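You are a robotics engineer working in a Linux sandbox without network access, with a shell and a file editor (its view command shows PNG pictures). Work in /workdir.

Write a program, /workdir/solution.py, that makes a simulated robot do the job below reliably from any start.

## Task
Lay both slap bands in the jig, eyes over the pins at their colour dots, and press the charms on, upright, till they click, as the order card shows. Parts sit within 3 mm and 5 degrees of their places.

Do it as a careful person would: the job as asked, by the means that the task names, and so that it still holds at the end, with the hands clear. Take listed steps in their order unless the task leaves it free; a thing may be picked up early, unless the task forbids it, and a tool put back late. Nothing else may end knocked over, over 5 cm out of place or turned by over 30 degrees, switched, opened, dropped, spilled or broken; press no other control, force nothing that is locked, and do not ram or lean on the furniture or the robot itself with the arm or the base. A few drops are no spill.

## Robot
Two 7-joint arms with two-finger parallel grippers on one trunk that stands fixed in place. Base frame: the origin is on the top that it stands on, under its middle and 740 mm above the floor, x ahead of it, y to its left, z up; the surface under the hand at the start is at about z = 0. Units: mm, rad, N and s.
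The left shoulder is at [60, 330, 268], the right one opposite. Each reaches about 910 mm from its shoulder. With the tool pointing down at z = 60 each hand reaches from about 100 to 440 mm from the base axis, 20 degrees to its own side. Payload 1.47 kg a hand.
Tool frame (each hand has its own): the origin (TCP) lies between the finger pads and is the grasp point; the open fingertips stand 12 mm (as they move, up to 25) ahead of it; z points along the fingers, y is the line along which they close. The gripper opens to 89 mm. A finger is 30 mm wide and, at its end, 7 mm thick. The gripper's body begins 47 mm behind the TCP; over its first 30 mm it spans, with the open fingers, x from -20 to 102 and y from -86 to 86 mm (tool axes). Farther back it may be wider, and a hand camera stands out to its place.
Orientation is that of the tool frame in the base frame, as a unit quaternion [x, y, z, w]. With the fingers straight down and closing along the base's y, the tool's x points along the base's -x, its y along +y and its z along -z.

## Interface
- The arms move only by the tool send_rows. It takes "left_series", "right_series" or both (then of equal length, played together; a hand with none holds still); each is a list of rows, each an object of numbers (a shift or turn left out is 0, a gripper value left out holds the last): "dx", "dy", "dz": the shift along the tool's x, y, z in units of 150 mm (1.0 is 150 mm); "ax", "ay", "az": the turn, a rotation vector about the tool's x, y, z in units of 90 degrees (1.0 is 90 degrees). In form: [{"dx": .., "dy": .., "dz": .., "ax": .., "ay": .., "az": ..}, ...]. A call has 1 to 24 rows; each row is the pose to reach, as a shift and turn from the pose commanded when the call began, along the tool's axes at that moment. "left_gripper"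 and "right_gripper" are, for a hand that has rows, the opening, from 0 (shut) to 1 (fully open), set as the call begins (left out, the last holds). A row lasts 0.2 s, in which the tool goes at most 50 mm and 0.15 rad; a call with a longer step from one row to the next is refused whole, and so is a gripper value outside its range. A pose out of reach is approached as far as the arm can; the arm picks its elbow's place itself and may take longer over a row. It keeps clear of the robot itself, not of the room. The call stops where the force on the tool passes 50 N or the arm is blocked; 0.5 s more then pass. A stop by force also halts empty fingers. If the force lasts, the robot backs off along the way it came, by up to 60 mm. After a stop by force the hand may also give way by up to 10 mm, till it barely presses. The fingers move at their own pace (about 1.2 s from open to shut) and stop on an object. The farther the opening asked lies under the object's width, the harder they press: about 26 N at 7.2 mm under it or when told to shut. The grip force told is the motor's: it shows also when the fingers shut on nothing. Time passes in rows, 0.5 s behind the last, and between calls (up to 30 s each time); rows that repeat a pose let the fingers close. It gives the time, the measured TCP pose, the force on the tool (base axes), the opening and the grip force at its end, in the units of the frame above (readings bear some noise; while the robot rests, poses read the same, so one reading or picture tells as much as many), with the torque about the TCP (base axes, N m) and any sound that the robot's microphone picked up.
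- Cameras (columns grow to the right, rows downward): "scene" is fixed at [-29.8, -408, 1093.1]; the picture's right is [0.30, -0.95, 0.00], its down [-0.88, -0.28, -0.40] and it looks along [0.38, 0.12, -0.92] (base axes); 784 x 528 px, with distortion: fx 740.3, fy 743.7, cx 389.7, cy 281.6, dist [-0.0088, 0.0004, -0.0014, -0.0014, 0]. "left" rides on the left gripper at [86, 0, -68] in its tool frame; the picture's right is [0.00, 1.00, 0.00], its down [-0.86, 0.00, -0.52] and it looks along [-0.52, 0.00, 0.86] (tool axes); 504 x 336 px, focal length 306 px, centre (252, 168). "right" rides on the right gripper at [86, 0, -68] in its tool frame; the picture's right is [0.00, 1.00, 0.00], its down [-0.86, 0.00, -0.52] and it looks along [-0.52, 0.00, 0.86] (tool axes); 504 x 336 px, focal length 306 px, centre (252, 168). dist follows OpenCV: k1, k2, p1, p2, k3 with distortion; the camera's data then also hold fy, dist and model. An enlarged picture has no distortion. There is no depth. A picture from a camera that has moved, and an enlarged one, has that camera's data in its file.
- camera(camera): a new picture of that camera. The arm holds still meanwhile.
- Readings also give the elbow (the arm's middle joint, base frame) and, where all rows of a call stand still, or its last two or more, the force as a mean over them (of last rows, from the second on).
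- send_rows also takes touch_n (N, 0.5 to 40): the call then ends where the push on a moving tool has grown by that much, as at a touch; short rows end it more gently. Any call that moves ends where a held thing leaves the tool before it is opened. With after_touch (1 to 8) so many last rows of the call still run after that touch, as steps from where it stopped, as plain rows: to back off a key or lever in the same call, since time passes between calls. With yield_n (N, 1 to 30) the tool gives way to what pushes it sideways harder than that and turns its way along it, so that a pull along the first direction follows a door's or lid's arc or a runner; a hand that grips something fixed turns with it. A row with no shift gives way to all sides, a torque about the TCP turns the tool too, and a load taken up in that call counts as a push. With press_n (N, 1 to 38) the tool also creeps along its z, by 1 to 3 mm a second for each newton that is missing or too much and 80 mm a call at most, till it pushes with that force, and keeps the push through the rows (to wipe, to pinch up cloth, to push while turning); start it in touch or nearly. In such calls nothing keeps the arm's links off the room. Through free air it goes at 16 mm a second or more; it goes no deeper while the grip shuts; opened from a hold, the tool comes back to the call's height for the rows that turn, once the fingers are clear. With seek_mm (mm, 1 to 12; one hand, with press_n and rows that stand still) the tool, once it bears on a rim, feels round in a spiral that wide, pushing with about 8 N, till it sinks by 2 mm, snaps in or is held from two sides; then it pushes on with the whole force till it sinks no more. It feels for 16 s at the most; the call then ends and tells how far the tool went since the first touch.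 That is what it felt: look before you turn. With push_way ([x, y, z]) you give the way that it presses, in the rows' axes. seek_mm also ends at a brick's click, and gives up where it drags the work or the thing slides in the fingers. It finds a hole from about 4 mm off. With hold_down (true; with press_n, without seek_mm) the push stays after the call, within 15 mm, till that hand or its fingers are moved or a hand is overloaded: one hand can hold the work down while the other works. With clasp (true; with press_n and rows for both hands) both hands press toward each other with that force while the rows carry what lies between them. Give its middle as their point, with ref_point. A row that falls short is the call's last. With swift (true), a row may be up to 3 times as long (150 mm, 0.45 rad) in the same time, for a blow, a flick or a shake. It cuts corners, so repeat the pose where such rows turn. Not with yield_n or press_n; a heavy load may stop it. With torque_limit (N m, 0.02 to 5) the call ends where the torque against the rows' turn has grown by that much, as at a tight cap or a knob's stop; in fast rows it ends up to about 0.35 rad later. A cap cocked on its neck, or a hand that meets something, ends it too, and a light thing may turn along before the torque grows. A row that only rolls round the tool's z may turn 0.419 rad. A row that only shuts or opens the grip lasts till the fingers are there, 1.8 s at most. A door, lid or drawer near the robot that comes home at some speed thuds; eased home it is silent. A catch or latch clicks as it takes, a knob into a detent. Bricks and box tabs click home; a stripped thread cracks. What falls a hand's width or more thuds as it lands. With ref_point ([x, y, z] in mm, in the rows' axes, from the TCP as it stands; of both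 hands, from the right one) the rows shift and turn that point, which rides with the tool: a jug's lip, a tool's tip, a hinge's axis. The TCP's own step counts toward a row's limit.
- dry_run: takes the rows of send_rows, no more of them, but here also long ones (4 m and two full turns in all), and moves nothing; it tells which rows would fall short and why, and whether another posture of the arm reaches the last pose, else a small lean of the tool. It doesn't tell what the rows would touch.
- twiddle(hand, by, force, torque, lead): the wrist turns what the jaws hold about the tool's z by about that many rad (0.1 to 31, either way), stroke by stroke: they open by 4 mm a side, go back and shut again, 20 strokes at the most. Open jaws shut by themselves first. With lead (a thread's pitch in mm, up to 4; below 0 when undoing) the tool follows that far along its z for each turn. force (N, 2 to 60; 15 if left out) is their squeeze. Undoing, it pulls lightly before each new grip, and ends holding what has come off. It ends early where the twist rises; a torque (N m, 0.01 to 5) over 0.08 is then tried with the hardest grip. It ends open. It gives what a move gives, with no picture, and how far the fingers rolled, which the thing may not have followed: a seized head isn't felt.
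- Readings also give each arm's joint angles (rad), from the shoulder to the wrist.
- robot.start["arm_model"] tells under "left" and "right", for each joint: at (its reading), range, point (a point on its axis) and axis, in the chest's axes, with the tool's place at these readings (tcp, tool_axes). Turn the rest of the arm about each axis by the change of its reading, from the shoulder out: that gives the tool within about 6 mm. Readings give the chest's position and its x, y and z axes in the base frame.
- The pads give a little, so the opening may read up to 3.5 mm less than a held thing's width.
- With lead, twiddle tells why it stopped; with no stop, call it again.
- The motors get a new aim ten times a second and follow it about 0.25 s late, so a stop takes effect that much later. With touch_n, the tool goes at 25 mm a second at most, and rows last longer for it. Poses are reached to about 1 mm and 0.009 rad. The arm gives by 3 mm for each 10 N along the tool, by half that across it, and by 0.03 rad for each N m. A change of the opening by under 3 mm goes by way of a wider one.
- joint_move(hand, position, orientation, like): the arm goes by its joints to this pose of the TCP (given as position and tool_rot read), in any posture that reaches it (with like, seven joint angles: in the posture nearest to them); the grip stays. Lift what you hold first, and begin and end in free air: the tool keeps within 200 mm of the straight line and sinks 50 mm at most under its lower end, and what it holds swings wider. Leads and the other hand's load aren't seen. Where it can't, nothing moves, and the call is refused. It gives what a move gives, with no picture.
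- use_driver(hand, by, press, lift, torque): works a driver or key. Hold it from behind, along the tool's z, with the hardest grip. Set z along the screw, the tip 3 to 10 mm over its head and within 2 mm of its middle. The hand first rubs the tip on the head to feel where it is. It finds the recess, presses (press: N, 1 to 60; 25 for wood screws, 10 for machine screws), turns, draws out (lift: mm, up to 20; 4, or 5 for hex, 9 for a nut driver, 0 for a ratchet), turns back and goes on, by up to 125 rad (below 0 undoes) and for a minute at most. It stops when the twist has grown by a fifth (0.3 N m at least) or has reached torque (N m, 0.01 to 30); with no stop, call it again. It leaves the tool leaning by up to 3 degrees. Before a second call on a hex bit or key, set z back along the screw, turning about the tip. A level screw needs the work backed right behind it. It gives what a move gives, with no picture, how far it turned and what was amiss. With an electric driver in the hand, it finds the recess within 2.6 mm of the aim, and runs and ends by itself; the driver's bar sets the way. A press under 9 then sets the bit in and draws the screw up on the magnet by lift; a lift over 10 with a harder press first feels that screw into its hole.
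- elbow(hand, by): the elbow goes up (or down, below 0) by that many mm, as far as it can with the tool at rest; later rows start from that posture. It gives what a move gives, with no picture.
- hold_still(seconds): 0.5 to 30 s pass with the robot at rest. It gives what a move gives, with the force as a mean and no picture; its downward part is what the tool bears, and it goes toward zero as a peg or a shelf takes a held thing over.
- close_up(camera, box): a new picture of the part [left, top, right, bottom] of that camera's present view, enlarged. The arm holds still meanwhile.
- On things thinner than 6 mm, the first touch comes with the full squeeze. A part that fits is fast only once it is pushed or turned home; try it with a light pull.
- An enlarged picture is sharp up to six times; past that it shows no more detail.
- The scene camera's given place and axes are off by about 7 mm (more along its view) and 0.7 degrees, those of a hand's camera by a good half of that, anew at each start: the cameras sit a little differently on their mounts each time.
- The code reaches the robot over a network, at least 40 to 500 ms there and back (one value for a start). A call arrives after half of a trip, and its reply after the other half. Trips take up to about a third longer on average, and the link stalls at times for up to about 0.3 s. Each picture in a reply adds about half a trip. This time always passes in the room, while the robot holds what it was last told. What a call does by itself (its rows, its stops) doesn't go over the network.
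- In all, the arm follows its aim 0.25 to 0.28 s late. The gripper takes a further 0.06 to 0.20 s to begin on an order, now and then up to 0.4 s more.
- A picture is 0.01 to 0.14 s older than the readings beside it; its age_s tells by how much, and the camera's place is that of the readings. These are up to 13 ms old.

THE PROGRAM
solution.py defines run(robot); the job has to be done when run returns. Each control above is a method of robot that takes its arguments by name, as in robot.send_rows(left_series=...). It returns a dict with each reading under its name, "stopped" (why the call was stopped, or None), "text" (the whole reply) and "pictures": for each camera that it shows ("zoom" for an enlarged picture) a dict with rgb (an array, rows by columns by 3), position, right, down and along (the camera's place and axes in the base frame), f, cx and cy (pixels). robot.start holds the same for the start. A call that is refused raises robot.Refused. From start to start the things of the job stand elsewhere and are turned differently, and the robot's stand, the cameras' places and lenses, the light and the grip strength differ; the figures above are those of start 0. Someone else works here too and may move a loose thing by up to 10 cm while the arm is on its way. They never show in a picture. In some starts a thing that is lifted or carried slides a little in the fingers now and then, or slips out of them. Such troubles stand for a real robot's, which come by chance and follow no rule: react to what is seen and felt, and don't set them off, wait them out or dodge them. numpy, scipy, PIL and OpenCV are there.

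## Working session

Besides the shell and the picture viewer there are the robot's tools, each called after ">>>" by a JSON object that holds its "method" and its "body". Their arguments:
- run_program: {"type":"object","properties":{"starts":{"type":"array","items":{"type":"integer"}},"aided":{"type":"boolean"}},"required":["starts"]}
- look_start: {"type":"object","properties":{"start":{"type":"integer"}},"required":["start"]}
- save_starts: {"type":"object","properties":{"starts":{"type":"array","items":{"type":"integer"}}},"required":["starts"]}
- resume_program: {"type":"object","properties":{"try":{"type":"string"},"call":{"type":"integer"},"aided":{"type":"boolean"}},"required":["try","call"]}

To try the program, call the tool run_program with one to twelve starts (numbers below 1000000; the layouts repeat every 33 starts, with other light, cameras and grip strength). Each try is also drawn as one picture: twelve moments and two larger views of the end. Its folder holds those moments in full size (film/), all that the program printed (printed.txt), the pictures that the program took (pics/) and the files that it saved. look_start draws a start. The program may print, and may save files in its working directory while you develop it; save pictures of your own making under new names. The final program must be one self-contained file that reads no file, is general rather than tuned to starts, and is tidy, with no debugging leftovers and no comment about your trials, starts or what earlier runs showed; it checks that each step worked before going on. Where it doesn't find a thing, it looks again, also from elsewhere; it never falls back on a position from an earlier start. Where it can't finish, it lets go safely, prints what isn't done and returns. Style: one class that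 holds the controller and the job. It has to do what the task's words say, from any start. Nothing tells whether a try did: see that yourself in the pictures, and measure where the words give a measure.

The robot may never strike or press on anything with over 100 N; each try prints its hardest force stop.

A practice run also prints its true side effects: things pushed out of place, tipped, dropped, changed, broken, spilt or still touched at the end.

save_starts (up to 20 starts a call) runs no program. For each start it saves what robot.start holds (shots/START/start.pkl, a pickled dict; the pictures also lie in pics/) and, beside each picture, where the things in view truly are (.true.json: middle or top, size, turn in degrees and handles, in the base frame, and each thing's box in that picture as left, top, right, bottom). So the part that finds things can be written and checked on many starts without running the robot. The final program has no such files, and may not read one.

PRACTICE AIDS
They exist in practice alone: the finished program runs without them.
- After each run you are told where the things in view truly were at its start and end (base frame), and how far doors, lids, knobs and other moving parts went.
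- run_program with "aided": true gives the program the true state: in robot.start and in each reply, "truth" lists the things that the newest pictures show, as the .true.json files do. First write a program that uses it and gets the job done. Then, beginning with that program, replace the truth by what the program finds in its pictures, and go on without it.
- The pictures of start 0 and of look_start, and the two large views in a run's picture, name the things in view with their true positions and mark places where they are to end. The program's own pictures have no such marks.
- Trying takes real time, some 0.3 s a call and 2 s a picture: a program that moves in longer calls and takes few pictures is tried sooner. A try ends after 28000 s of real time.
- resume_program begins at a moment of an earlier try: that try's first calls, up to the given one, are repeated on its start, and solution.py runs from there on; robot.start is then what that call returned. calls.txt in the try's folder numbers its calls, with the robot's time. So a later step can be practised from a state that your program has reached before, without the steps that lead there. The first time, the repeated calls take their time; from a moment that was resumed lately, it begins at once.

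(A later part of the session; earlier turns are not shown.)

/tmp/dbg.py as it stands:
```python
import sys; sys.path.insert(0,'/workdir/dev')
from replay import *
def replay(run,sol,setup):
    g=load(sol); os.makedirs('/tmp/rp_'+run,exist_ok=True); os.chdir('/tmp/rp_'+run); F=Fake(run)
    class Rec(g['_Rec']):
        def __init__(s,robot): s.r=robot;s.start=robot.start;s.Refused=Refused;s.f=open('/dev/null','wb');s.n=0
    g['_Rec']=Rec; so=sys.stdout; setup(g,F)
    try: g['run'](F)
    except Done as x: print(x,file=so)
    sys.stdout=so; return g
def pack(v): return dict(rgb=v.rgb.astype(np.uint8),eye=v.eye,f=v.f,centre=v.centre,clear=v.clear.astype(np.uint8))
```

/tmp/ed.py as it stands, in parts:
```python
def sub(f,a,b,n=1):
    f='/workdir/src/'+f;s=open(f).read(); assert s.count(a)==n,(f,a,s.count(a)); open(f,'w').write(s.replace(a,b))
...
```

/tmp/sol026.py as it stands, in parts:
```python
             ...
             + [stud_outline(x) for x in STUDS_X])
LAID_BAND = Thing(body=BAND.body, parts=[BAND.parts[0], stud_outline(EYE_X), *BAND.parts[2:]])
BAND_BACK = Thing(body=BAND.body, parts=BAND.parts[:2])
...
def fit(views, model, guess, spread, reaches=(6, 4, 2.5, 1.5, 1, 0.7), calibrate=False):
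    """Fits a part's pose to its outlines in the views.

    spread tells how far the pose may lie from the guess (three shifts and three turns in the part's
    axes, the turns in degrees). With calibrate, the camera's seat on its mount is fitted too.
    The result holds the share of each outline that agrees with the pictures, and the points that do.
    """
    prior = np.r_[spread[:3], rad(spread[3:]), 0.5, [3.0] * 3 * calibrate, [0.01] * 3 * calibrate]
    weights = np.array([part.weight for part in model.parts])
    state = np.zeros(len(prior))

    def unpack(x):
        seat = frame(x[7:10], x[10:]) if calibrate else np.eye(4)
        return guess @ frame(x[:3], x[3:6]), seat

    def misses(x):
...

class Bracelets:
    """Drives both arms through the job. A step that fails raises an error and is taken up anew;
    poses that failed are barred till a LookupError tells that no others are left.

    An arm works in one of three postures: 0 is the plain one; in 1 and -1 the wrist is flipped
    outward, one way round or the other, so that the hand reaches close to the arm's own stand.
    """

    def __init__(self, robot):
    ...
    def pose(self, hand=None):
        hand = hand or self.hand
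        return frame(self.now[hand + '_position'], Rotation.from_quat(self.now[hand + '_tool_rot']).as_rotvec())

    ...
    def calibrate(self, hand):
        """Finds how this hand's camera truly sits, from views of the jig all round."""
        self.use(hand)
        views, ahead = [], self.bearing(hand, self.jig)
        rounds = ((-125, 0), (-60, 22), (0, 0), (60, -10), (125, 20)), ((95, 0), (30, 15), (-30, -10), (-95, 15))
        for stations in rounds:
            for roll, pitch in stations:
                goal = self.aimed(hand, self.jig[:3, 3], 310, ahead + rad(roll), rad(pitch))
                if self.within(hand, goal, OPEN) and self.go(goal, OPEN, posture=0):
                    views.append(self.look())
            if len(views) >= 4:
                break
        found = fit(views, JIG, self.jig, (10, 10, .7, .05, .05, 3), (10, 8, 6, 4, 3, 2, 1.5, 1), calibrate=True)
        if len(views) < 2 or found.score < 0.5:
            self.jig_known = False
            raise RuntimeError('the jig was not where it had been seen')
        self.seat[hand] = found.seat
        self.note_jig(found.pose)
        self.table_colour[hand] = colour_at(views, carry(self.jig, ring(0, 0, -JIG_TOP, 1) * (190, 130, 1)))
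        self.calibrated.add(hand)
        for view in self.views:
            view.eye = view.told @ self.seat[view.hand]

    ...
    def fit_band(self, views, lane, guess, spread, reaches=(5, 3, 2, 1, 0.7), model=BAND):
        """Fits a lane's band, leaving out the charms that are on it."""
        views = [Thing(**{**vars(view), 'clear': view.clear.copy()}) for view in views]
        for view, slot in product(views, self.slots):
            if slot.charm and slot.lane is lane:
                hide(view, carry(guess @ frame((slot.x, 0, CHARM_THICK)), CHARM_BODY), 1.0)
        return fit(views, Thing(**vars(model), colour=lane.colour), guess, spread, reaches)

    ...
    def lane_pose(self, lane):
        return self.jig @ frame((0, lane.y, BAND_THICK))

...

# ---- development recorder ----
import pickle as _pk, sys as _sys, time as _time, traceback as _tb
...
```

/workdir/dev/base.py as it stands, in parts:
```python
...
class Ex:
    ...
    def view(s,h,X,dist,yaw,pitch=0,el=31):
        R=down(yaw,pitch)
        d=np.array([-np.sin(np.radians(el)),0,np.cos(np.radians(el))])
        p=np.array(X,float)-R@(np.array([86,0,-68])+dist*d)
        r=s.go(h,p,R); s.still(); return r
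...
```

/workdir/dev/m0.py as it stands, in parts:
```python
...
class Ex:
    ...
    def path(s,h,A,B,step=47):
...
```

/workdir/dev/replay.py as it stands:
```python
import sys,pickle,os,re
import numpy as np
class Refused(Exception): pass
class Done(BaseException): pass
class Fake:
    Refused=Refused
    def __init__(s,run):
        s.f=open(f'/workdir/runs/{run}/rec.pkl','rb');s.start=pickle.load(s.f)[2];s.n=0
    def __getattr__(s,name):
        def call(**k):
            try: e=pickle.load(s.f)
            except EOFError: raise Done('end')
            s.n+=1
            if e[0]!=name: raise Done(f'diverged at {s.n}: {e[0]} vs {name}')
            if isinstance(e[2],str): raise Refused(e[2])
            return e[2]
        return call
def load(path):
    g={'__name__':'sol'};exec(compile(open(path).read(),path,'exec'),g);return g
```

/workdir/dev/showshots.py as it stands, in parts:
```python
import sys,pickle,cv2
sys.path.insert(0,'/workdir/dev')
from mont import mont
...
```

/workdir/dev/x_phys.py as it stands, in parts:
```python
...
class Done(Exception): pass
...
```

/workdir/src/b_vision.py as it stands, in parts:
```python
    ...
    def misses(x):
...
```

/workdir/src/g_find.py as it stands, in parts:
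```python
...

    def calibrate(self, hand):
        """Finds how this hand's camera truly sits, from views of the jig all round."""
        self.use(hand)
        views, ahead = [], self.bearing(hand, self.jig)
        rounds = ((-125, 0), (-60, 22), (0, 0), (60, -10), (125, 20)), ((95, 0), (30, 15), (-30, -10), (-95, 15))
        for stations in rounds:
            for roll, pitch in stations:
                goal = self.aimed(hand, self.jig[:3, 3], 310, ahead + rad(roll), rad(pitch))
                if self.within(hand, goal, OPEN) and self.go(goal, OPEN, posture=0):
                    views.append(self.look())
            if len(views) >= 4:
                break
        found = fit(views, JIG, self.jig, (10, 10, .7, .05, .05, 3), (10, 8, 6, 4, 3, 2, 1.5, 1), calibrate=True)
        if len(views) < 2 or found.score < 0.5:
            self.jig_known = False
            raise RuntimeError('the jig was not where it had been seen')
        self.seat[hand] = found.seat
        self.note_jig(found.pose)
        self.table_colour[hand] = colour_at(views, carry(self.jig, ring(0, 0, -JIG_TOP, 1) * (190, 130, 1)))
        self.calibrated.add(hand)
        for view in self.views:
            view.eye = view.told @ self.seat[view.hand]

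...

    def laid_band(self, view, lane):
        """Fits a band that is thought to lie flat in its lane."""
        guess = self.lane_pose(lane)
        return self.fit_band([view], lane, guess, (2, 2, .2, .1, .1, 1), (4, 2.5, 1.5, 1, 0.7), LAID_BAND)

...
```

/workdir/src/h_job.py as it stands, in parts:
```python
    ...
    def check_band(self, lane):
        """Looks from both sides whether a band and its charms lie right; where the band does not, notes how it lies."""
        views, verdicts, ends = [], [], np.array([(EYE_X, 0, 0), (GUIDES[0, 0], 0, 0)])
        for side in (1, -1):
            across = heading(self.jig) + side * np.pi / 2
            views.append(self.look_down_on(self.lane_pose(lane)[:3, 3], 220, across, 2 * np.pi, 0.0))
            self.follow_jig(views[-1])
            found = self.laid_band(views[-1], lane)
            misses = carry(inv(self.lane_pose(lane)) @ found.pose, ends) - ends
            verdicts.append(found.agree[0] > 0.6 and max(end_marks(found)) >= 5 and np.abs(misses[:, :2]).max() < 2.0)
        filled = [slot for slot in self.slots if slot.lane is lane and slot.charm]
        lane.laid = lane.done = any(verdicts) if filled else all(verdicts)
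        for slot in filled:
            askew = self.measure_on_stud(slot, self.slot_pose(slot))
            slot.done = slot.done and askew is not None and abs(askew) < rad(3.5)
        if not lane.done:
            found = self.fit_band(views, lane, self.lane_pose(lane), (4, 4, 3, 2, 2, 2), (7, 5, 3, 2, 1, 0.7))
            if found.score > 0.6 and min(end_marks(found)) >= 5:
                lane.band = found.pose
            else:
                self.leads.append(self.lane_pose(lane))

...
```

```bash
cd /tmp; cat > k1.py <<'E'
import sys,pickle,io,contextlib
from dbg import *
out={}
for run in sys.argv[2:]:
    C=[]
    def setup(g,F):
        old=g['fit']
        def fit(views,model,guess,spread,*a,**k):
            if k.get('calibrate') and model is g['JIG']:
                C.append(dict(views=[pack(v) for v in views],guess=guess,hand=views[0].hand))
                if len(C)==2: raise Done('ok')
            return old(views,model,guess,spread,*a,**k)
        g['fit']=fit
    so=sys.stdout
    replay(run,'/tmp/sol%s.py'%run[:3],setup); sys.stdout=so
    out[run]=C; print(run,len(C),flush=True)
pickle.dump(out,open(sys.argv[1],'wb'))
E
R=$(cd /workdir/runs; ls -d 026_*); A=$(echo $R | cut -d' ' -f1-6); B=$(echo $R | cut -d' ' -f7-12)
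(OMP_NUM_THREADS=1 python3 k1.py /tmp/calA.pkl $A > kA.log 2>&1 &  OMP_NUM_THREADS=1 python3 k1.py /tmp/calB.pkl $B > kB.log 2>&1; wait); tail -n 20 kA.log kB.log
```

```text
==> kA.log <==
ok
026_start103 2
ok
026_start104 2
card could not be read
Setback: the order card could not be read
Setback: the order card could not be read
Setback: the order card could not be read
Setback: the order card could not be read
Setback: the order card could not be read
Setback: the order card could not be read
Setback: the order card could not be read
Setback: the order card could not be read
Setback: the order card could not be read
Not done: reading the order card, band 1, band 2
real 14 sim 1456.6

026_start105 0
ok
026_start106 2

==> kB.log <==
ok
026_start112 2
ok
026_start113 2
ok
026_start118 2
ok
026_start120 2
ok
026_start121 2
ok
026_start99 2
```

```bash
cd /tmp; cat > k2.py <<'E'
import sys,pickle,numpy as np
sys.path.insert(0,'/workdir/dev')
from replay import load
src=open('/tmp/sol026.py').read().split('# ---- development recorder')[0]
def mk(p):
    g={'__name__':'x'};exec(src.replace("[3.0] * 3 * calibrate",p+" * calibrate"),g);return g
V={'old':(mk("[3.0] * 3"),.7),'z7':(mk("[3.0, 3.0, 7.0]"),.7),'z7t':(mk("[3.0, 3.0, 7.0]"),.3),'z7w':(mk("[3.0, 3.0, 7.0]"),3)}
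D={**pickle.load(open('calA.pkl','rb')),**pickle.load(open('calB.pkl','rb'))}
import cv2
for run,C in D.items():
    for c in C:
        s=f"{run[4:]:9s} {c['hand']:5s} n{len(c['views'])}"
        for k,(g,sz) in V.items():
            vs=[]
            for v in c['views']:
                rgb=v['rgb'].astype(np.float32)
                vs.append(g['Thing'](rgb=rgb,tint=g['tint'](cv2.GaussianBlur(rgb,(0,0),.6)),eye=v['eye'],f=v['f'],centre=v['centre'],clear=v['clear'].astype(np.float32)))
            r=g['fit'](vs,g['JIG'],c['guess'],(10,10,sz,.05,.05,3),(10,8,6,4,3,2,1.5,1),calibrate=True)
            s+=f" | {k} {r.pose[0,3]:.1f} {r.pose[1,3]:.1f} z{r.pose[2,3]:.1f} sz{r.seat[2,3]:5.1f} s{r.score:.2f}"
        print(s)
E
python3 k2.py
```

```text
start100  right n5 | old 278.2 -132.9 z20.0 sz  8.6 s0.70 | z7 278.2 -132.8 z19.9 sz  8.6 s0.70 | z7t 278.1 -132.9 z20.0 sz  8.6 s0.70 | z7w 278.1 -132.9 z19.9 sz  8.7 s0.71
start100  left  n4 | old 278.4 -132.8 z19.6 sz -6.9 s0.88 | z7 278.4 -132.8 z19.7 sz -7.0 s0.87 | z7t 278.4 -132.8 z19.9 sz -7.1 s0.88 | z7w 278.4 -132.8 z19.6 sz -6.8 s0.89
start102  left  n5 | old 321.1 292.4 z19.9 sz -0.8 s0.87 | z7 321.0 292.4 z19.9 sz -0.8 s0.87 | z7t 321.1 292.4 z19.9 sz -0.8 s0.87 | z7w 321.1 292.4 z19.9 sz -0.8 s0.87
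start102  right n3 | old 320.9 292.6 z19.5 sz -3.0 s0.91 | z7 320.9 292.7 z19.6 sz -3.1 s0.91 | z7t 320.9 292.6 z19.9 sz -3.4 s0.92 | z7w 320.9 292.7 z19.0 sz -2.5 s0.91
start103  right n5 | old 303.2 -149.8 z19.9 sz -1.2 s0.88 | z7 303.2 -149.8 z20.0 sz -1.2 s0.88 | z7t 303.2 -149.8 z20.0 sz -1.2 s0.88 | z7w 303.2 -149.8 z20.0 sz -1.2 s0.88
start103  left  n5 | old 303.4 -150.0 z20.3 sz-11.2 s0.94 | z7 303.4 -150.0 z20.4 sz-11.3 s0.94 | z7t 303.4 -150.0 z20.2 sz-11.1 s0.94 | z7w 303.4 -150.0 z20.4 sz-11.3 s0.93
start104  right n5 | old 302.7 -149.4 z20.1 sz  0.3 s0.77 | z7 302.7 -149.4 z20.0 sz  0.4 s0.76 | z7t 302.7 -149.4 z20.0 sz  0.4 s0.76 | z7w 302.7 -149.4 z20.1 sz  0.4 s0.77
start104  left  n5 | old 302.9 -149.6 z21.3 sz-12.3 s0.91 | z7 302.9 -149.6 z21.4 sz-12.4 s0.91 | z7t 302.9 -149.6 z20.7 sz-11.8 s0.90 | z7w 302.9 -149.6 z21.8 sz-12.7 s0.91
start106  right n5 | old 282.5 -216.1 z19.4 sz -2.4 s0.74 | z7 282.5 -216.1 z19.4 sz -2.4 s0.74 | z7t 282.5 -216.1 z19.7 sz -2.7 s0.74 | z7w 282.5 -216.1 z19.2 sz -2.2 s0.74
start106  left  n4 | old 283.1 -215.9 z19.4 sz  1.5 s0.90 | z7 283.1 -215.9 z19.4 sz  1.5 s0.90 | z7t 283.1 -215.9 z19.8 sz  1.2 s0.90 | z7w 283.0 -215.9 z19.1 sz  1.7 s0.90
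start112  left  n6 | old 288.5 278.1 z19.6 sz -2.2 s0.91 | z7 288.5 278.1 z19.6 sz -2.2 s0.90 | z7t 288.5 278.1 z19.8 sz -2.4 s0.90 | z7w 288.5 278.1 z19.5 sz -2.1 s0.90
start112  right n3 | old 288.8 278.2 z20.4 sz -2.5 s0.90 | z7 288.8 278.2 z20.4 sz -2.5 s0.90 | z7t 288.7 278.3 z20.1 sz -2.2 s0.91 | z7w 288.8 278.2 z21.1 sz -3.1 s0.90
start113  right n4 | old 273.6 -242.4 z20.1 sz  1.2 s0.70 | z7 273.6 -242.4 z20.1 sz  1.1 s0.69 | z7t 273.6 -242.4 z20.0 sz  1.3 s0.70 | z7w 273.6 -242.4 z20.1 sz  1.1 s0.69
start113  left  n4 | old 273.6 -242.7 z20.1 sz -7.7 s0.89 | z7 273.6 -242.7 z20.2 sz -7.8 s0.89 | z7t 273.6 -242.6 z20.1 sz -7.8 s0.89 | z7w 273.6 -242.6 z20.3 sz -7.9 s0.89
start118  right n5 | old 307.0 -114.5 z19.1 sz -1.6 s0.90 | z7 307.0 -114.5 z19.1 sz -1.6 s0.91 | z7t 307.0 -114.5 z19.6 sz -2.0 s0.91 | z7w 307.0 -114.5 z18.8 sz -1.4 s0.90
start118  left  n5 | old 307.1 -114.2 z19.7 sz  0.1 s0.92 | z7 307.1 -114.2 z19.7 sz  0.1 s0.92 | z7t 307.1 -114.3 z19.8 sz -0.1 s0.93 | z7w 307.1 -114.2 z19.6 sz  0.2 s0.93
start120  right n5 | old 330.8 -162.5 z19.5 sz  7.7 s0.83 | z7 330.8 -162.5 z19.4 sz  7.8 s0.83 | z7t 330.8 -162.5 z19.7 sz  7.6 s0.83 | z7w 330.8 -162.5 z19.3 sz  7.8 s0.83
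start120  left  n5 | old 331.1 -162.7 z19.9 sz -1.6 s0.79 | z7 331.1 -162.7 z19.9 sz -1.6 s0.80 | z7t 331.1 -162.8 z20.0 sz -1.6 s0.79 | z7w 331.1 -162.7 z19.9 sz -1.6 s0.80
start121  right n5 | old 275.8 -181.3 z19.5 sz -1.7 s0.87 | z7 275.8 -181.3 z19.5 sz -1.7 s0.88 | z7t 275.8 -181.3 z19.8 sz -1.9 s0.89 | z7w 275.8 -181.3 z19.3 sz -1.5 s0.87
start121  left  n4 | old 276.0 -181.0 z20.0 sz  6.4 s0.88 | z7 276.0 -181.1 z19.8 sz  6.5 s0.90 | z7t 276.0 -181.1 z19.9 sz  6.5 s0.89 | z7w 276.0 -181.1 z19.8 sz  6.6 s0.89
start99   right n6 | old 259.9 -244.5 z19.7 sz -3.7 s0.83 | z7 259.9 -244.5 z19.7 sz -3.8 s0.82 | z7t 259.9 -244.5 z19.8 sz -3.9 s0.82 | z7w 259.9 -244.6 z19.6 sz -3.7 s0.83
start99   left  n5 | old 259.9 -244.6 z19.9 sz  7.9 s0.89 | z7 259.9 -244.6 z19.8 sz  8.1 s0.89 | z7t 259.9 -244.6 z19.9 sz  8.0 s0.90 | z7w 259.9 -244.6 z19.6 sz  8.3 s0.89
```

```bash
cd /tmp; sed 's/(10, 10, .7, .05, .05, 3)/(10, 10, .05, .05, .05, 3)/; s/\[3.0\] \* 3 \* calibrate/[3.0, 3.0, 6.0] * calibrate/' sol026.py > sol026b.py; diff sol026.py sol026b.py; cat > k3.py <<'E'
import sys
from dbg import *
replay(sys.argv[1],sys.argv[2],lambda g,F:None)
E
python3 k3.py 026_start104 /tmp/sol026b.py; grep -n "   fit \|check_band " /tmp/rp_026_start104/log.txt | cut -c1-190 | tail -22; echo; grep -n "   fit \|check_band " /workdir/runs/026_start104/log.txt | cut -c1-190 | sed -n 3,18p
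```

```text
271c271
<     prior = np.r_[spread[:3], rad(spread[3:]), 0.5, [3.0] * 3 * calibrate, [0.01] * 3 * calibrate]
---
>     prior = np.r_[spread[:3], rad(spread[3:]), 0.5, [3.0, 3.0, 6.0] * calibrate, [0.01] * 3 * calibrate]
1165c1165
<         found = fit(views, JIG, self.jig, (10, 10, .7, .05, .05, 3), (10, 8, 6, 4, 3, 2, 1.5, 1), calibrate=True)
---
>         found = fit(views, JIG, self.jig, (10, 10, .05, .05, .05, 3), (10, 8, 6, 4, 3, 2, 1.5, 1), calibrate=True)
diverged at 87: dry_run vs send_rows
17:   fit find_jig JIG 306.5 -147.4 19.9 y-89.76 t0.0 d[-2.9 -0.2 -0.1] s0.74 [0.6, 0.8, 1.0, 0.8, 0.8, 0.6, 0.6]
45:   fit calibrate JIG 302.7 -149.4 20.0 y-89.59 t0.0 d[ 2.  -3.8  0. ] s0.77 [0.5, 0.7, 0.9, 0.8, 0.8, 0.7, 0.9] seat -1.1 -2.3 0.5 y-0.19 t0.5
59:   fit calibrate JIG 302.8 -149.5 20.0 y-89.47 t0.0 d[0.1 0.2 0. ] s0.88 [0.8, 0.8, 0.9, 0.9, 0.9, 0.9, 1.0] seat -1.8 -4.1 -11.2 y-0.38 t0.4
66:   fit lay_band BAND 119.6 19.6 20.4 y-92.61 t0.1 d[0.2 0.4 0.9] s0.84 [1.0, 0.4, 0.8, 1.0, 1.0, 1.0, 0.8, 0.7, 0.0]
72:   fit seat_band BAND 303.1 -201.0 96.0 y-89.52 t0.5 d[1.8 0.8 0.9] s0.94 [1.0, 0.0, 0.0, 1.0, 1.0, 1.0, 1.0, 0.6, 0.0]
73:   fit seat_band BAND 303.1 -200.9 95.9 y-89.52 t0.5 d[7.8 0.8 0.9] s0.94 [1.0, 0.0, 0.0, 1.0, 1.0, 1.0, 1.0, 0.6, 0.0]
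74:   fit seat_band BAND 303.1 -201.0 96.0 y-89.52 t0.5 d[-4.2  0.8  0.9] s0.94 [1.0, 0.0, 0.0, 1.0, 1.0, 1.0, 1.0, 0.6, 0.0]
75:   fit seat_band BAND 302.9 -174.1 96.9 y-89.52 t0.4 d[-13.1   0.8   1.9] s0.83 [0.9, 0.0, 0.0, 0.0, 0.8, 1.0, 0.9, 0.6, 0.7]
76:   fit seat_band BAND 303.1 -201.0 96.0 y-89.52 t0.5 d[-10.1   0.8   1. ] s0.94 [1.0, 0.0, 0.0, 1.0, 1.0, 1.0, 1.0, 0.6, 0.0]
77:   fit follow_jig JIG 303.1 -149.8 20.3 y-89.47 t0.0 d[0.3 0.3 0.3] s0.95 [0.9, 0.0, 0.0, 1.0, 0.0, 0.0, 1.0]

59:   fit calibrate JIG 302.9 -149.6 21.3 y-89.70 t0.0 d[0.2 0.2 1.3] s0.91 [0.8, 0.9, 0.9, 0.9, 0.9, 0.9, 1.0] seat -0.6 -3.3 -12.3 y-0.20 t0.3
66:   fit lay_band BAND 119.1 19.6 21.6 y-92.89 t0.1 d[0.2 0.1 1. ] s0.83 [1.0, 0.3, 0.8, 1.0, 1.0, 1.0, 0.8, 0.7, 0.0]
72:   fit seat_band BAND 302.4 -200.9 97.2 y-89.74 t0.4 d[2.4 0.2 2.1] s0.94 [1.0, 0.0, 0.0, 1.0, 1.0, 1.0, 1.0, 0.6, 0.0]
73:   fit seat_band BAND 302.4 -200.9 97.2 y-89.75 t0.4 d[8.4 0.2 2.1] s0.94 [1.0, 0.0, 0.0, 1.0, 1.0, 1.0, 1.0, 0.6, 0.0]
74:   fit seat_band BAND 302.4 -200.9 97.2 y-89.74 t0.4 d[-3.6  0.2  2.2] s0.94 [1.0, 0.0, 0.0, 1.0, 1.0, 1.0, 1.0, 0.6, 0.0]
75:   fit seat_band BAND 302.4 -186.4 95.5 y-89.74 t1.0 d[-0.1  0.2  0.4] s0.15 [1.0, 0.0, 0.0, 0.0, 0.0, 0.0, 0.0, 0.0, 0.0]
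76:   fit seat_band BAND 302.4 -200.9 97.2 y-89.74 t0.4 d[-9.6  0.2  2.2] s0.94 [1.0, 0.0, 0.0, 1.0, 1.0, 1.0, 1.0, 0.6, 0.0]
77:   fit follow_jig JIG 302.9 -149.8 20.8 y-89.74 t0.1 d[0.2 0.1 0.8] s0.93 [0.9, 0.0, 0.0, 1.0, 0.0, 0.0, 1.0]
83:   fit seat_band BAND 300.6 -201.0 94.1 y-89.63 t0.5 d[ 0.1 -0.   0.1] s0.95 [1.0, 0.0, 0.0, 1.0, 1.0, 1.0, 1.0, 0.7, 0.0]
84:   fit seat_band BAND 300.6 -200.9 94.1 y-89.63 t0.5 d[ 6.1 -0.   0.1] s0.94 [1.0, 0.0, 0.0, 1.0, 1.0, 1.0, 1.0, 0.6, 0.0]
85:   fit seat_band BAND 300.6 -201.0 94.1 y-89.63 t0.5 d[-5.9 -0.   0.1] s0.94 [1.0, 0.0, 0.0, 1.0, 1.0, 1.0, 1.0, 0.6, 0.0]
86:   fit seat_band BAND 300.6 -188.9 94.0 y-89.69 t0.5 d[ 0.   0.  -0.1] s0.15 [1.0, 0.0, 0.0, 0.0, 0.0, 0.0, 0.0, 0.0, 0.0]
87:   fit seat_band BAND 300.6 -201.0 94.1 y-89.63 t0.5 d[-11.9  -0.    0.2] s0.94 [1.0, 0.0, 0.0, 1.0, 1.0, 1.0, 1.0, 0.6, 0.0]
88:   fit follow_jig JIG 303.0 -149.6 20.7 y-89.75 t0.1 d[-0.2  0.1  0.7] s0.85 [0.8, 0.0, 0.0, 0.8, 0.0, 0.0, 0.9]
94:   fit seat_band BAND 303.2 -199.8 95.5 y-89.79 t0.4 d[0.1 0.  0.1] s0.97 [1.0, 0.0, 0.0, 1.0, 1.0, 1.0, 1.0, 0.8, 0.0]
95:   fit seat_band BAND 303.2 -199.8 95.5 y-89.78 t0.3 d[6.1 0.  0.1] s0.97 [1.0, 0.0, 0.0, 1.0, 1.0, 1.0, 1.0, 0.8, 0.0]
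```

```bash
cd /tmp; cat > k4.py <<'E'
import sys,pickle
from dbg import *
run=sys.argv[1]
O=[]
def setup(g,F):
    old=g['fit']; seats={}
    T=g['Thing']; B=g['Bracelets']
    def fit(views,model,guess,spread,*a,**k):
        if k.get('calibrate') and model is g['JIG']:
            seats[views[0].hand]=g['_fit'](views,model,guess,(10,10,.1,.05,.05,3),*a,**k).seat
        return old(views,model,guess,spread,*a,**k)
    g['fit']=fit
    ol=B.laid_band
    def laid(self,view,lane):
        r=ol(self,view,lane)
        if 'check_band' in g['_who'](3):
            v2=T(**{**vars(view),'eye':view.told@seats[view.hand]})
            s=f"{view.hand} lane{lane.y:.0f} old a{r.agree[0]:.2f} {[int(x) for x in g['end_marks'](r)]} s{r.score:.2f}"
            for name,v in(('old',view),('tight',v2)):
              for sz in (.2,.6):
                if name=='old' and sz==.2: continue
                q=self.fit_band([v],lane,self.lane_pose(lane),(2,2,sz,.1,.1,1),(4,2.5,1.5,1,.7),g['LAID_BAND'])
                s+=f" | {name}{sz} a{q.agree[0]:.2f} {[int(x) for x in g['end_marks'](q)]} s{q.score:.2f} z{q.pose[2,3]:.1f}"
            O.append(s)
            if len(O)>=int(sys.argv[2]): raise Done('ok')
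        return r
    B.laid_band=laid
so=sys.stdout
replay(run,'/tmp/sol026.py',setup); sys.stdout=so
print(run);print('\n'.join(O))
E
export OMP_NUM_THREADS=1; (python3 k4.py 026_start104 14 > a.log; python3 k4.py 026_start118 4 >> a.log;) & (python3 k4.py 026_start103 6 > b.log; python3 k4.py 026_start113 6 >> b.log; python3 k4.py 026_start106 4 >> b.log); wait; cat a.log b.log
```

```text
ok
026_start104
left lane36 old a0.89 [2, 2] s0.57 | old0.6 a0.93 [9, 4] s0.54 z24.3 | tight0.2 a0.93 [10, 3] s0.59 z23.1 | tight0.6 a0.97 [11, 11] s0.50 z23.9
left lane36 old a0.94 [7, 6] s0.75 | old0.6 a1.00 [13, 14] s0.82 z24.3 | tight0.2 a1.00 [13, 14] s0.81 z23.1 | tight0.6 a1.00 [13, 14] s0.82 z23.5
left lane36 old a0.90 [2, 3] s0.54 | old0.6 a0.93 [6, 4] s0.53 z24.1 | tight0.2 a0.93 [7, 5] s0.51 z23.1 | tight0.6 a0.97 [9, 13] s0.47 z23.8
left lane36 old a0.91 [3, 5] s0.79 | old0.6 a1.00 [13, 14] s0.84 z24.4 | tight0.2 a1.00 [13, 14] s0.86 z23.1 | tight0.6 a1.00 [13, 14] s0.85 z23.5
left lane36 old a0.90 [1, 3] s0.46 | old0.6 a0.90 [4, 3] s0.46 z24.1 | tight0.2 a0.93 [7, 3] s0.42 z23.1 | tight0.6 a0.96 [10, 10] s0.36 z23.9
left lane36 old a0.91 [2, 5] s0.78 | old0.6 a0.99 [11, 14] s0.83 z24.4 | tight0.2 a0.99 [11, 14] s0.83 z23.1 | tight0.6 a0.99 [13, 14] s0.86 z23.6
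left lane36 old a0.91 [3, 2] s0.56 | old0.6 a0.94 [9, 3] s0.55 z24.1 | tight0.2 a0.94 [10, 3] s0.54 z23.1 | tight0.6 a0.99 [10, 14] s0.49 z23.8
left lane36 old a0.90 [3, 3] s0.66 | old0.6 a1.00 [13, 14] s0.77 z24.5 | tight0.2 a1.00 [12, 14] s0.81 z23.1 | tight0.6 a1.00 [13, 14] s0.79 z23.7
left lane36 old a0.90 [2, 2] s0.56 | old0.6 a0.92 [3, 5] s0.52 z24.1 | tight0.2 a0.94 [5, 7] s0.52 z23.1 | tight0.6 a0.99 [10, 14] s0.46 z23.8
left lane36 old a0.91 [3, 4] s0.78 | old0.6 a0.99 [13, 14] s0.85 z24.4 | tight0.2 a0.99 [13, 13] s0.86 z23.1 | tight0.6 a1.00 [13, 14] s0.91 z23.6
left lane36 old a0.90 [2, 3] s0.52 | old0.6 a0.93 [7, 4] s0.51 z24.0 | tight0.2 a0.93 [7, 4] s0.49 z23.1 | tight0.6 a0.97 [9, 12] s0.39 z23.9
left lane36 old a0.91 [4, 4] s0.70 | old0.6 a0.98 [10, 14] s0.76 z24.4 | tight0.2 a0.99 [11, 14] s0.77 z23.1 | tight0.6 a1.00 [13, 14] s0.68 z23.7
right lane-36 old a0.98 [12, 14] s0.79 | old0.6 a0.99 [12, 14] s0.81 z23.6 | tight0.2 a0.99 [12, 14] s0.79 z23.2 | tight0.6 a0.99 [12, 14] s0.79 z23.5
right lane-36 old a0.98 [12, 14] s0.84 | old0.6 a0.98 [12, 14] s0.87 z23.8 | tight0.2 a0.98 [12, 14] s0.88 z23.3 | tight0.6 a0.98 [12, 14] s0.88 z23.8
ok
026_start118
right lane36 old a0.99 [10, 15] s0.63 | old0.6 a0.99 [11, 15] s0.58 z23.3 | tight0.2 a0.95 [10, 5] s0.65 z23.1 | tight0.6 a0.99 [10, 15] s0.64 z23.9
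right lane36 old a0.98 [10, 15] s0.63 | old0.6 a0.99 [12, 15] s0.58 z23.4 | tight0.2 a0.94 [4, 12] s0.61 z23.1 | tight0.6 a0.98 [10, 15] s0.65 z23.9
left lane-36 old a0.98 [12, 15] s0.92 | old0.6 a0.98 [12, 15] s0.94 z23.4 | tight0.2 a0.98 [12, 15] s0.90 z23.2 | tight0.6 a0.98 [12, 15] s0.93 z23.6
left lane-36 old a0.98 [11, 15] s0.88 | old0.6 a0.98 [12, 15] s0.91 z23.6 | tight0.2 a0.97 [10, 15] s0.85 z23.2 | tight0.6 a0.98 [12, 15] s0.91 z23.7
ok
026_start103
left lane36 old a0.90 [3, 4] s0.42 | old0.6 a0.97 [10, 10] s0.38 z24.0 | tight0.2 a0.92 [4, 4] s0.44 z23.1 | tight0.6 a0.98 [12, 11] s0.36 z24.0
left lane36 old a0.93 [9, 13] s0.74 | old0.6 a0.97 [12, 14] s0.78 z23.9 | tight0.2 a0.95 [11, 14] s0.76 z23.2 | tight0.6 a0.96 [12, 14] s0.78 z23.8
left lane36 old a0.93 [2, 9] s0.46 | old0.6 a0.97 [10, 11] s0.39 z23.9 | tight0.2 a0.94 [3, 11] s0.40 z23.0 | tight0.6 a0.97 [11, 11] s0.40 z23.9
left lane36 old a0.93 [10, 7] s0.77 | old0.6 a0.94 [12, 14] s0.77 z24.0 | tight0.2 a0.95 [12, 12] s0.78 z23.2 | tight0.6 a0.94 [12, 14] s0.80 z23.9
right lane-36 old a0.97 [11, 14] s0.82 | old0.6 a0.99 [12, 14] s0.81 z23.7 | tight0.2 a0.97 [11, 14] s0.81 z23.2 | tight0.6 a0.99 [12, 14] s0.84 z23.7
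right lane-36 old a0.98 [12, 14] s0.90 | old0.6 a0.98 [12, 14] s0.91 z24.0 | tight0.2 a0.98 [12, 14] s0.88 z23.4 | tight0.6 a0.98 [12, 14] s0.91 z24.0
ok
026_start113
left lane36 old a0.91 [3, 3] s0.53 | old0.6 a0.97 [8, 12] s0.51 z24.1 | tight0.2 a0.91 [3, 3] s0.54 z23.1 | tight0.6 a0.97 [8, 13] s0.49 z24.1
right lane36 old a0.96 [12, 8] s0.85 | old0.6 a0.99 [12, 15] s0.87 z23.9 | tight0.2 a0.95 [12, 7] s0.84 z23.2 | tight0.6 a0.99 [12, 14] s0.84 z23.9
right lane36 old a0.96 [11, 9] s0.82 | old0.6 a0.98 [12, 14] s0.87 z24.2 | tight0.2 a0.96 [11, 9] s0.83 z23.3 | tight0.6 a0.98 [12, 14] s0.85 z24.2
right lane36 old a0.95 [11, 8] s0.81 | old0.6 a0.98 [12, 15] s0.82 z23.9 | tight0.2 a0.94 [10, 8] s0.79 z23.2 | tight0.6 a0.98 [12, 15] s0.81 z23.9
right lane-36 old a0.98 [12, 14] s0.86 | old0.6 a0.98 [12, 14] s0.88 z24.0 | tight0.2 a0.97 [11, 14] s0.89 z23.4 | tight0.6 a0.98 [12, 14] s0.91 z24.0
right lane-36 old a0.98 [12, 15] s0.86 | old0.6 a0.98 [12, 15] s0.93 z23.8 | tight0.2 a0.98 [12, 15] s0.86 z23.3 | tight0.6 a0.98 [12, 15] s0.91 z23.8
ok
026_start106
left lane36 old a0.92 [2, 7] s0.44 | old0.6 a0.99 [10, 14] s0.30 z24.0 | tight0.2 a0.90 [1, 3] s0.42 z23.1 | tight0.6 a0.97 [8, 11] s0.38 z24.1
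right lane36 old a0.97 [11, 15] s0.82 | old0.6 a0.98 [12, 15] s0.82 z23.6 | tight0.2 a0.96 [9, 13] s0.80 z23.2 | tight0.6 a0.98 [12, 15] s0.83 z24.0
left lane-36 old a0.98 [12, 14] s0.85 | old0.6 a0.98 [12, 14] s0.88 z23.5 | tight0.2 a0.98 [12, 14] s0.83 z23.3 | tight0.6 a0.98 [12, 14] s0.87 z23.9
right lane-36 old a0.98 [12, 15] s0.89 | old0.6 a0.98 [12, 15] s0.91 z23.5 | tight0.2 a0.97 [12, 15] s0.85 z23.3 | tight0.6 a0.98 [12, 15] s0.90 z23.9
```

```bash
cd /tmp; cat > e20.py <<'E'
from ed import *
sub('b_vision.py',"[3.0] * 3 * calibrate, [0.01] * 3 * calibrate]","[3.0, 3.0, 6.0] * calibrate, [0.01] * 3 * calibrate]")
sub('g_find.py',"(10, 10, .7, .05, .05, 3)","(10, 10, .3, .05, .05, 3)")
sub('g_find.py',"def laid_band(self, view, lane):","def laid_band(self, view, lane, height_spread=0.2):")
sub('g_find.py',"""        guess = self.lane_pose(lane)
        return self.fit_band([view], lane, guess, (2, 2, .2, .1, .1, 1), (4, 2.5, 1.5, 1, 0.7), LAID_BAND)""",
"""        spread = (2, 2, height_spread, .1, .1, 1)
        return self.fit_band([view], lane, self.lane_pose(lane), spread, (4, 2.5, 1.5, 1, 0.7), LAID_BAND)""")
sub('h_job.py',"found = self.laid_band(views[-1], lane)","found = self.laid_band(views[-1], lane, 0.7)")
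sub('h_job.py',"np.abs(misses[:, :2]).max() < 2.0)","np.abs(misses).max() < 2.0)")
E
python3 e20.py; cd /workdir; python3 dev/an.py 026; grep -n "follow_jig\|seat_band .*touch\|Setback\|check_band [TF]" runs/026_start118/log.txt | cut -c1-260 | head -40
```

```text
== 026_start100 real 998 sim 682.4 | Both bands are laid and all charms are on. | survey 2 joint 5 refused 0 relay 1 seek 4 press 1 twist 1 bandtry 2 chkF 0 pop 0 minstud 0.62
     413 Setback: the thing slipped out of the fingers
== 026_start102 real 1229 sim 870.7 | Both bands are laid and all charms are on. | survey 2 joint 6 refused 0 relay 0 seek 6 press 2 twist 2 bandtry 3 chkF 0 pop 0 minstud 0.69
     776 Setback: the thing slipped out of the fingers
== 026_start103 real 1425 sim 1038.1 | Both bands are laid and all charms are on. | survey 3 joint 5 refused 0 relay 3 seek 8 press 2 twist 1 bandtry 6 chkF 1 pop 0 minstud 0.77
     418 Setback: the thing slipped out of the fingers
     600 Setback: the thing is not in the fingers
     889 Setback: what seemed a fallen charm is none
== 026_start104 real 1434 sim 1148.1 | Both bands are laid and all charms are on. | survey 2 joint 2 refused 0 relay 0 seek 11 press 1 twist 0 bandtry 12 chkF 6 pop 0 minstud 0.66
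== 026_start105 real 1374 sim 1456.6 | Not done: reading the order card, band 1, band 2 | survey 1 joint 38 refused 0 relay 0 seek 0 press 0 twist 0 bandtry 0 chkF 0 pop 0 minstud 0
     48 Setback: the order card could not be read
     74 Setback: the order card could not be read
     102 Setback: the order card could not be read
     130 Setback: the order card could not be read
     158 Setback: the order card could not be read
     186 Setback: the order card could not be read
     214 Setback: the order card could not be read
     242 Setback: the order card could not be read
     270 Setback: the order card could not be read
     298 Setback: the order card could not be read
     326 Setback: the order card could not be read
     354 Setback: the order card could not be read
     382 Setback: the order card could not be read
     410 Setback: the order card could not be read
     438 Setback: the order card could not be read
     466 Setback: the order card could not be read
     494 Setback: the order card could not be read
     522 Setback: the order card could not be read
     550 Setback: the order card could not be read
     578 Setback: the order card could not be read
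== 026_start106 real 1071 sim 790.4 | Both bands are laid and all charms are on. | survey 2 joint 6 refused 0 relay 2 seek 3 press 1 twist 1 bandtry 4 chkF 0 pop 0 minstud 0.67
== 026_start112 real 1265 sim 933.3 | Both bands are laid and all charms are on. | survey 2 joint 14 refused 0 relay 8 seek 2 press 2 twist 1 bandtry 2 chkF 0 pop 0 minstud 0.69
     587 Setback: the thing slipped out of the fingers
     897 Setback: the thing slipped out of the fingers
== 026_start113 real 1238 sim 944.4 | Both bands are laid and all charms are on. | survey 2 joint 14 refused 0 relay 2 seek 8 press 1 twist 0 bandtry 5 chkF 1 pop 0 minstud 0.69
     316 Setback: the thing is not in the fingers
== 026_start118 real 1074 sim 746.5 | Both bands are laid and all charms are on. | survey 2 joint 3 refused 0 relay 0 seek 3 press 3 twist 1 bandtry 4 chkF 0 pop 0 minstud 0.82
     594 Setback: the charm has turned in the fingers
== 026_start120 real 1059 sim 750.3 | Both bands are laid and all charms are on. | survey 2 joint 4 refused 0 relay 1 seek 3 press 6 twist 1 bandtry 2 chkF 0 pop 0 minstud 0.82
     403 Setback: the thing is not in the fingers
== 026_start121 real 1149 sim 859.7 | Both bands are laid and all charms are on. | survey 2 joint 7 refused 0 relay 1 seek 4 press 2 twist 2 bandtry 2 chkF 0 pop 0 minstud 0.78
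== 026_start99 real 1483 sim 1151.4 | Both bands are laid and all charms are on. | survey 2 joint 15 refused 0 relay 5 seek 5 press 0 twist 0 bandtry 2 chkF 0 pop 0 minstud 0.55
     297 Setback: no way to the next pose
     348 Setback: no way to the next pose
     377 Setback: what seemed a fallen charm is none
     645 Setback: a charm is no longer where it was seen
78:   fit follow_jig JIG 307.4 -114.0 20.0 y-178.24 t0.0 d[-0.4 -0.2  0. ] s0.94 [0.8, 1.0, 1.0, 0.0, 0.0, 0.0, 0.0]
81:#88 t114.0 lay_band/seat_band R9 [262.0, -151.4, 48.5] F[0.4, -0.3, 0.4] w24.9 {'touch_n': 3.0} ["stopped in row 7 (right hand): the force on the tool changed by as much as was asked; the commanded pose now lies on the row's line, as far along as the tool g
89:   fit follow_jig JIG 307.6 -114.4 19.9 y-178.20 t0.0 d[-0.2  0.4 -0.1] s0.94 [0.8, 1.0, 1.0, 0.0, 0.0, 0.0, 0.0]
91:#94 t120.2 lay_band/seat_band R10 [263.2, -151.8, 50.6] F[0.4, -0.6, -0.3] w24.9 {'touch_n': 3.0} ["stopped in row 7 (right hand): the force on the tool changed by as much as was asked; the commanded pose now lies on the row's line, as far along as the tool
99:   fit follow_jig JIG 307.6 -114.4 20.0 y-178.22 t0.0 d[ 0. -0.  0.] s0.93 [0.8, 1.0, 1.0, 0.0, 0.0, 0.0, 0.0]
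102:#101 t127.6 lay_band/seat_band R9 [262.2, -152.1, 48.9] F[-0.6, 0.2, 0.5] w24.9 {'touch_n': 3.0} ["stopped in row 8 (right hand): the force on the tool changed by as much as was asked; the commanded pose now lies on the row's line, as far along as the tool
103:#102 t144.4 lay_band/seat_band R2 [263.3, -158.6, 46.8] F[0.0, -2.0, -0.3] w24.9 {'press_n': 4.0, 'seek_mm': 3.0} ['the right tool went since the first touch: [1.1, -6.8, -0.7]']
108:   fit follow_jig JIG 307.7 -118.3 19.9 y-176.39 t0.1 d[ 0.   4.  -0.1] s0.41 [0.4, 0.9, 0.6, 0.2, 0.2, 0.2, 0.4]
109:   fit follow_jig JIG 307.8 -120.5 19.7 y-175.60 t0.1 d[-0.   6.1 -0.3] s0.84 [0.5, 1.0, 1.0, 0.8, 0.9, 0.7, 1.0]
114:   fit follow_jig JIG 307.5 -119.7 19.7 y-175.65 t0.1 d[ 0.3 -0.8 -0.3] s0.93 [0.9, 1.0, 1.0, 1.0, 0.8, 0.9, 0.0]
116:   check_band True cpu0.1
136:   fit follow_jig JIG 307.5 -119.9 19.7 y-175.65 t0.1 d[ 0.   0.1 -0.3] s0.95 [1.0, 1.0, 0.0, 1.0, 0.8, 1.0, 1.0]
139:#131 t187.9 lay_band/seat_band R9 [234.6, -89.0, 46.1] F[-2.7, 0.6, 0.3] w24.9 {'touch_n': 3.0} ["stopped in row 9 (right hand): the force on the tool changed by as much as was asked; the commanded pose now lies on the row's line, as far along as the tool 
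148:   fit follow_jig JIG 308.2 -120.8 20.3 y-175.19 t0.0 d[-0.7  1.   0.3] s0.84 [0.8, 0.9, 1.0, 0.0, 0.8, 0.7, 0.8]
153:   fit follow_jig JIG 307.6 -119.9 20.2 y-175.25 t0.1 d[ 0.6 -1.   0.2] s0.78 [0.5, 0.9, 1.0, 0.0, 0.7, 0.7, 0.8]
155:   check_band True cpu0.2
594:Setback: the charm has turned in the fingers
832:   fit follow_jig JIG 307.5 -120.8 19.7 y-175.60 t0.0 d[ 0.6 -0.4 -0.3] s0.76 [0.5, 1.0, 1.0, 0.6, 0.8, 0.6, 0.0]
837:   fit follow_jig JIG 307.9 -119.9 19.8 y-175.66 t0.0 d[-0.5 -0.9 -0.2] s0.84 [0.9, 0.9, 1.0, 0.7, 0.8, 0.8, 0.0]
902:   check_band True cpu1.0
906:   fit follow_jig JIG 307.8 -120.9 19.9 y-175.61 t0.1 d[ 0.2  1.  -0.1] s0.84 [0.9, 1.0, 1.0, 0.0, 0.8, 0.7, 0.6]
911:   fit follow_jig JIG 307.8 -119.8 19.8 y-175.73 t0.1 d[-0.1 -1.1 -0.2] s0.69 [0.4, 0.8, 1.0, 0.4, 0.6, 0.7, 0.8]
976:   check_band True cpu1.2
```

```bash
cd /workdir; sed -n '60,104p' runs/026_start118/log.txt | grep -v "s0\.[0-4]" | cut -c1-175; echo; sed -n '580,596p' runs/026_start118/log.txt | cut -c1-200
```

```text
#71 pic find_band/look_down_on left [0, 0, 504, 336]
   find_band 235.2 296.0 19.7 y-84.95 t5.4 cpu0.2
#73 t90.2 use/park L12 [111.0, 718.7, 301.1] F[0.2, -0.7, 0.0] w88.8  
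#75 t95.7 hover/travel R20 [204.9, -10.5, 166.5] F[-1.7, 0.8, 0.5] w35.8 {'gripper': 0.4} 
#76 t98.6 hover/travel R7 [241.4, 249.1, 118.2] F[0.5, 0.2, 1.0] w35.8 {'gripper': 0.4} 
#77 pic _run_code/lay_band right [0, 0, 504, 336]
   fit lay_band BAND 235.8 296.3 19.1 y-85.31 t0.1 d[-0.3  0.6 -0.6] s0.96 [1.0, 0.0, 0.0, 0.0, 0.8, 0.9, 1.0, 1.0, 1.0]
#78 t100.2 lay_band/take R4 [238.5, 255.1, 51.5] F[-0.3, 0.1, -0.1] w35.8 {'gripper': 0.4} 
#79 t101.3 take/settle R2 [239.2, 252.6, 53.9] F[0.4, -0.9, 0.2] w35.8  
#80 t103.1 lay_band/take R6 [240.1, 251.7, 39.1] F[0.4, 0.5, -0.2] w35.8 {'touch_n': 5.0} 
#81 t105.1 take/grip R1 [240.1, 251.8, 39.1] F[0.9, 0.1, 0.4] w25.1 {'gripper': 0.19} 
#83 t108.8 seat_band/travel R15 [356.7, -114.6, 116.9] F[-0.6, -0.8, 0.0] w24.9  
#84 pic lay_band/seat_band right [0, 0, 504, 336]
   fit seat_band BAND 401.5 -112.7 92.5 y-177.37 t4.7 d[-0.4  0.1 -4.1] s0.95 [1.0, 0.0, 0.0, 0.0, 0.9, 1.0, 1.0, 0.9, 0.9]
   fit seat_band BAND 401.5 -112.7 92.5 y-177.37 t4.7 d[ 5.6  0.1 -4.1] s0.94 [1.0, 0.0, 0.0, 0.0, 0.9, 1.0, 1.0, 0.9, 0.9]
   fit seat_band BAND 401.4 -112.7 92.5 y-177.37 t4.7 d[-6.4  0.1 -4.1] s0.95 [1.0, 0.0, 0.0, 0.0, 0.9, 1.0, 1.0, 0.9, 0.9]
   fit seat_band BAND 401.5 -112.7 92.6 y-177.38 t4.6 d[11.6  0.1 -4. ] s0.94 [1.0, 0.0, 0.0, 0.0, 0.9, 1.0, 1.0, 0.9, 0.9]
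   fit follow_jig JIG 307.4 -114.0 20.0 y-178.24 t0.0 d[-0.4 -0.2  0. ] s0.94 [0.8, 1.0, 1.0, 0.0, 0.0, 0.0, 0.0]
#86 t111.0 seat_band/travel R6 [261.0, -148.3, 55.7] F[-0.6, 0.2, 0.2] w24.9  
#87 t112.1 seat_band/settle R2 [261.0, -150.7, 55.6] F[0.4, 0.2, -0.4] w24.9  
#88 t114.0 lay_band/seat_band R9 [262.0, -151.4, 48.5] F[0.4, -0.3, 0.4] w24.9 {'touch_n': 3.0} ["stopped in row 7 (right hand): the force on the tool changed by as much as wa
#90 t116.0 seat_band/travel R6 [355.1, -112.4, 120.3] F[-0.1, 0.4, 0.2] w24.9  
#91 pic lay_band/seat_band right [0, 0, 504, 336]
   fit seat_band BAND 402.0 -111.5 99.1 y-178.34 t0.6 d[ 0.1  0.  -0.4] s0.95 [1.0, 0.0, 0.0, 0.0, 0.9, 1.0, 1.0, 0.9, 0.9]
   fit seat_band BAND 402.0 -111.5 99.1 y-178.34 t0.6 d[ 6.1  0.  -0.3] s0.95 [1.0, 0.0, 0.0, 0.0, 0.9, 1.0, 1.0, 0.9, 0.9]
   fit seat_band BAND 402.0 -111.5 99.0 y-178.34 t0.6 d[-5.9  0.  -0.4] s0.95 [1.0, 0.0, 0.0, 0.0, 0.9, 1.0, 1.0, 0.9, 0.9]
   fit seat_band BAND 402.0 -111.5 99.1 y-178.34 t0.6 d[12.1  0.  -0.3] s0.94 [1.0, 0.0, 0.0, 0.0, 0.9, 1.0, 1.0, 0.9, 0.9]
   fit follow_jig JIG 307.6 -114.4 19.9 y-178.20 t0.0 d[-0.2  0.4 -0.1] s0.94 [0.8, 1.0, 1.0, 0.0, 0.0, 0.0, 0.0]
#93 t118.2 seat_band/travel R6 [261.8, -151.5, 58.0] F[-0.1, 0.6, -0.8] w24.9  
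#94 t120.2 lay_band/seat_band R10 [263.2, -151.8, 50.6] F[0.4, -0.6, -0.3] w24.9 {'touch_n': 3.0} ["stopped in row 7 (right hand): the force on the tool changed by as much as 
#96 t122.2 seat_band/travel R6 [354.9, -112.4, 121.9] F[0.6, 0.3, 0.0] w24.9  
#97 pic lay_band/seat_band right [0, 0, 504, 336]
   fit seat_band BAND 402.0 -111.2 101.4 y-178.20 t0.4 d[ 0.  0. -0.] s0.93 [1.0, 0.0, 0.0, 0.0, 0.9, 1.0, 0.9, 0.9, 0.9]
   fit seat_band BAND 402.0 -111.2 101.4 y-178.20 t0.4 d[ 6.  0. -0.] s0.93 [1.0, 0.0, 0.0, 0.0, 0.9, 1.0, 0.9, 0.9, 0.9]
   fit seat_band BAND 402.0 -111.2 101.4 y-178.20 t0.4 d[-6.   0.  -0.1] s0.94 [1.0, 0.0, 0.0, 0.0, 0.9, 1.0, 1.0, 0.9, 0.9]
   fit seat_band BAND 402.0 -111.2 101.5 y-178.20 t0.4 d[12.  0.  0.] s0.94 [1.0, 0.0, 0.0, 0.0, 0.9, 1.0, 0.9, 0.9, 0.9]
   fit follow_jig JIG 307.6 -114.4 20.0 y-178.22 t0.0 d[ 0. -0.  0.] s0.93 [0.8, 1.0, 1.0, 0.0, 0.0, 0.0, 0.0]
#99 t124.4 seat_band/travel R6 [260.9, -152.8, 56.4] F[0.3, -1.0, 0.4] w24.9  
#100 t125.4 seat_band/settle R2 [261.6, -151.6, 57.2] F[-0.3, 0.1, -1.3] w24.9  
#101 t127.6 lay_band/seat_band R9 [262.2, -152.1, 48.9] F[-0.6, 0.2, 0.5] w24.9 {'touch_n': 3.0} ["stopped in row 8 (right hand): the force on the tool changed by as much as w
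#102 t144.4 lay_band/seat_band R2 [263.3, -158.6, 46.8] F[0.0, -2.0, -0.3] w24.9 {'press_n': 4.0, 'seek_mm': 3.0} ['the right tool went since the first touch: [1.1, -6.8, -0.7
#103 t145.9 let_go/grip R1 [263.8, -158.0, 47.2] F[-0.1, -0.6, 0.4] w36.1 {'gripper': 0.4} 

   measure_on_stud slot13 d4 askew1.24 off[-0.2 -0.5] clickedTrue cpu0.2
   plan_charm d0 right p0 cost0.8 slot6 529.5 -447.6 29.2 y136.30 t0.0 > 225.0 -161.9 51.4 y-175.25 t0.0 cpu0.0
#443 t504.2 hover/travel R12 [529.3, -447.0, 102.9] F[0.2, 0.0, 0.3] w32.0 {'gripper': 0.36} 
#444 pic bring_charm/measure_charm right [159, 91, 327, 203]
   charm 0 525.3 -443.3 10.0 y136.37 t0.0 s0.989 k1.034 [ 0.06 -0.03]
   plan_charm d0 right p0 cost0.8 slot6 529.7 -447.4 28.4 y136.37 t0.0 > 225.0 -161.9 51.4 y-175.25 t0.0 cpu0.0
#445 t506.0 bring_charm/take R4 [529.5, -447.5, 40.5] F[-1.1, -0.8, 0.1] w32.0 {'gripper': 0.36} 
#446 t507.9 bring_charm/take R6 [529.2, -448.4, 27.7] F[0.3, -0.5, 0.1] w32.0 {'touch_n': 5.0} 
#447 t509.8 take/grip R1 [529.2, -448.5, 27.7] F[0.8, 0.5, -0.1] w19.8 {'gripper': 0.13} 
#449 t513.4 seat_charm/travel R14 [221.6, -162.3, 99.9] F[-0.1, 0.4, -0.5] w19.5  
#450 pic seat_charm/measure_held right [176, 193, 302, 277]
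   refit 215.0 -162.2 82.3 y169.70 t0.8 d[ 0.3 -0.7  0.1] s0.97 like0.95 [1.0, 1.0, 0.9]
#451 pic seat_charm/find_stud right [0, 0, 504, 336]
   fit find_stud BAND 309.8 -156.3 23.1 y-175.67 t0.0 d[1.1 1.4 0.1] s1.00 [1.0, 0.0, 0.0, 1.0, 0.0, 1.0, 0.0, 0.0, 1.0]
Setback: the charm has turned in the fingers
#453 t518.5 set_down/travel R20 [268.1, -251.7, 80.9] F[-0.2, 0.1, 0.5] w19.5  
#454 t520.0 set_down/travel R3 [270.9, -252.5, 48.9] F[-0.3, -0.5, 0.5] w19.5  
```

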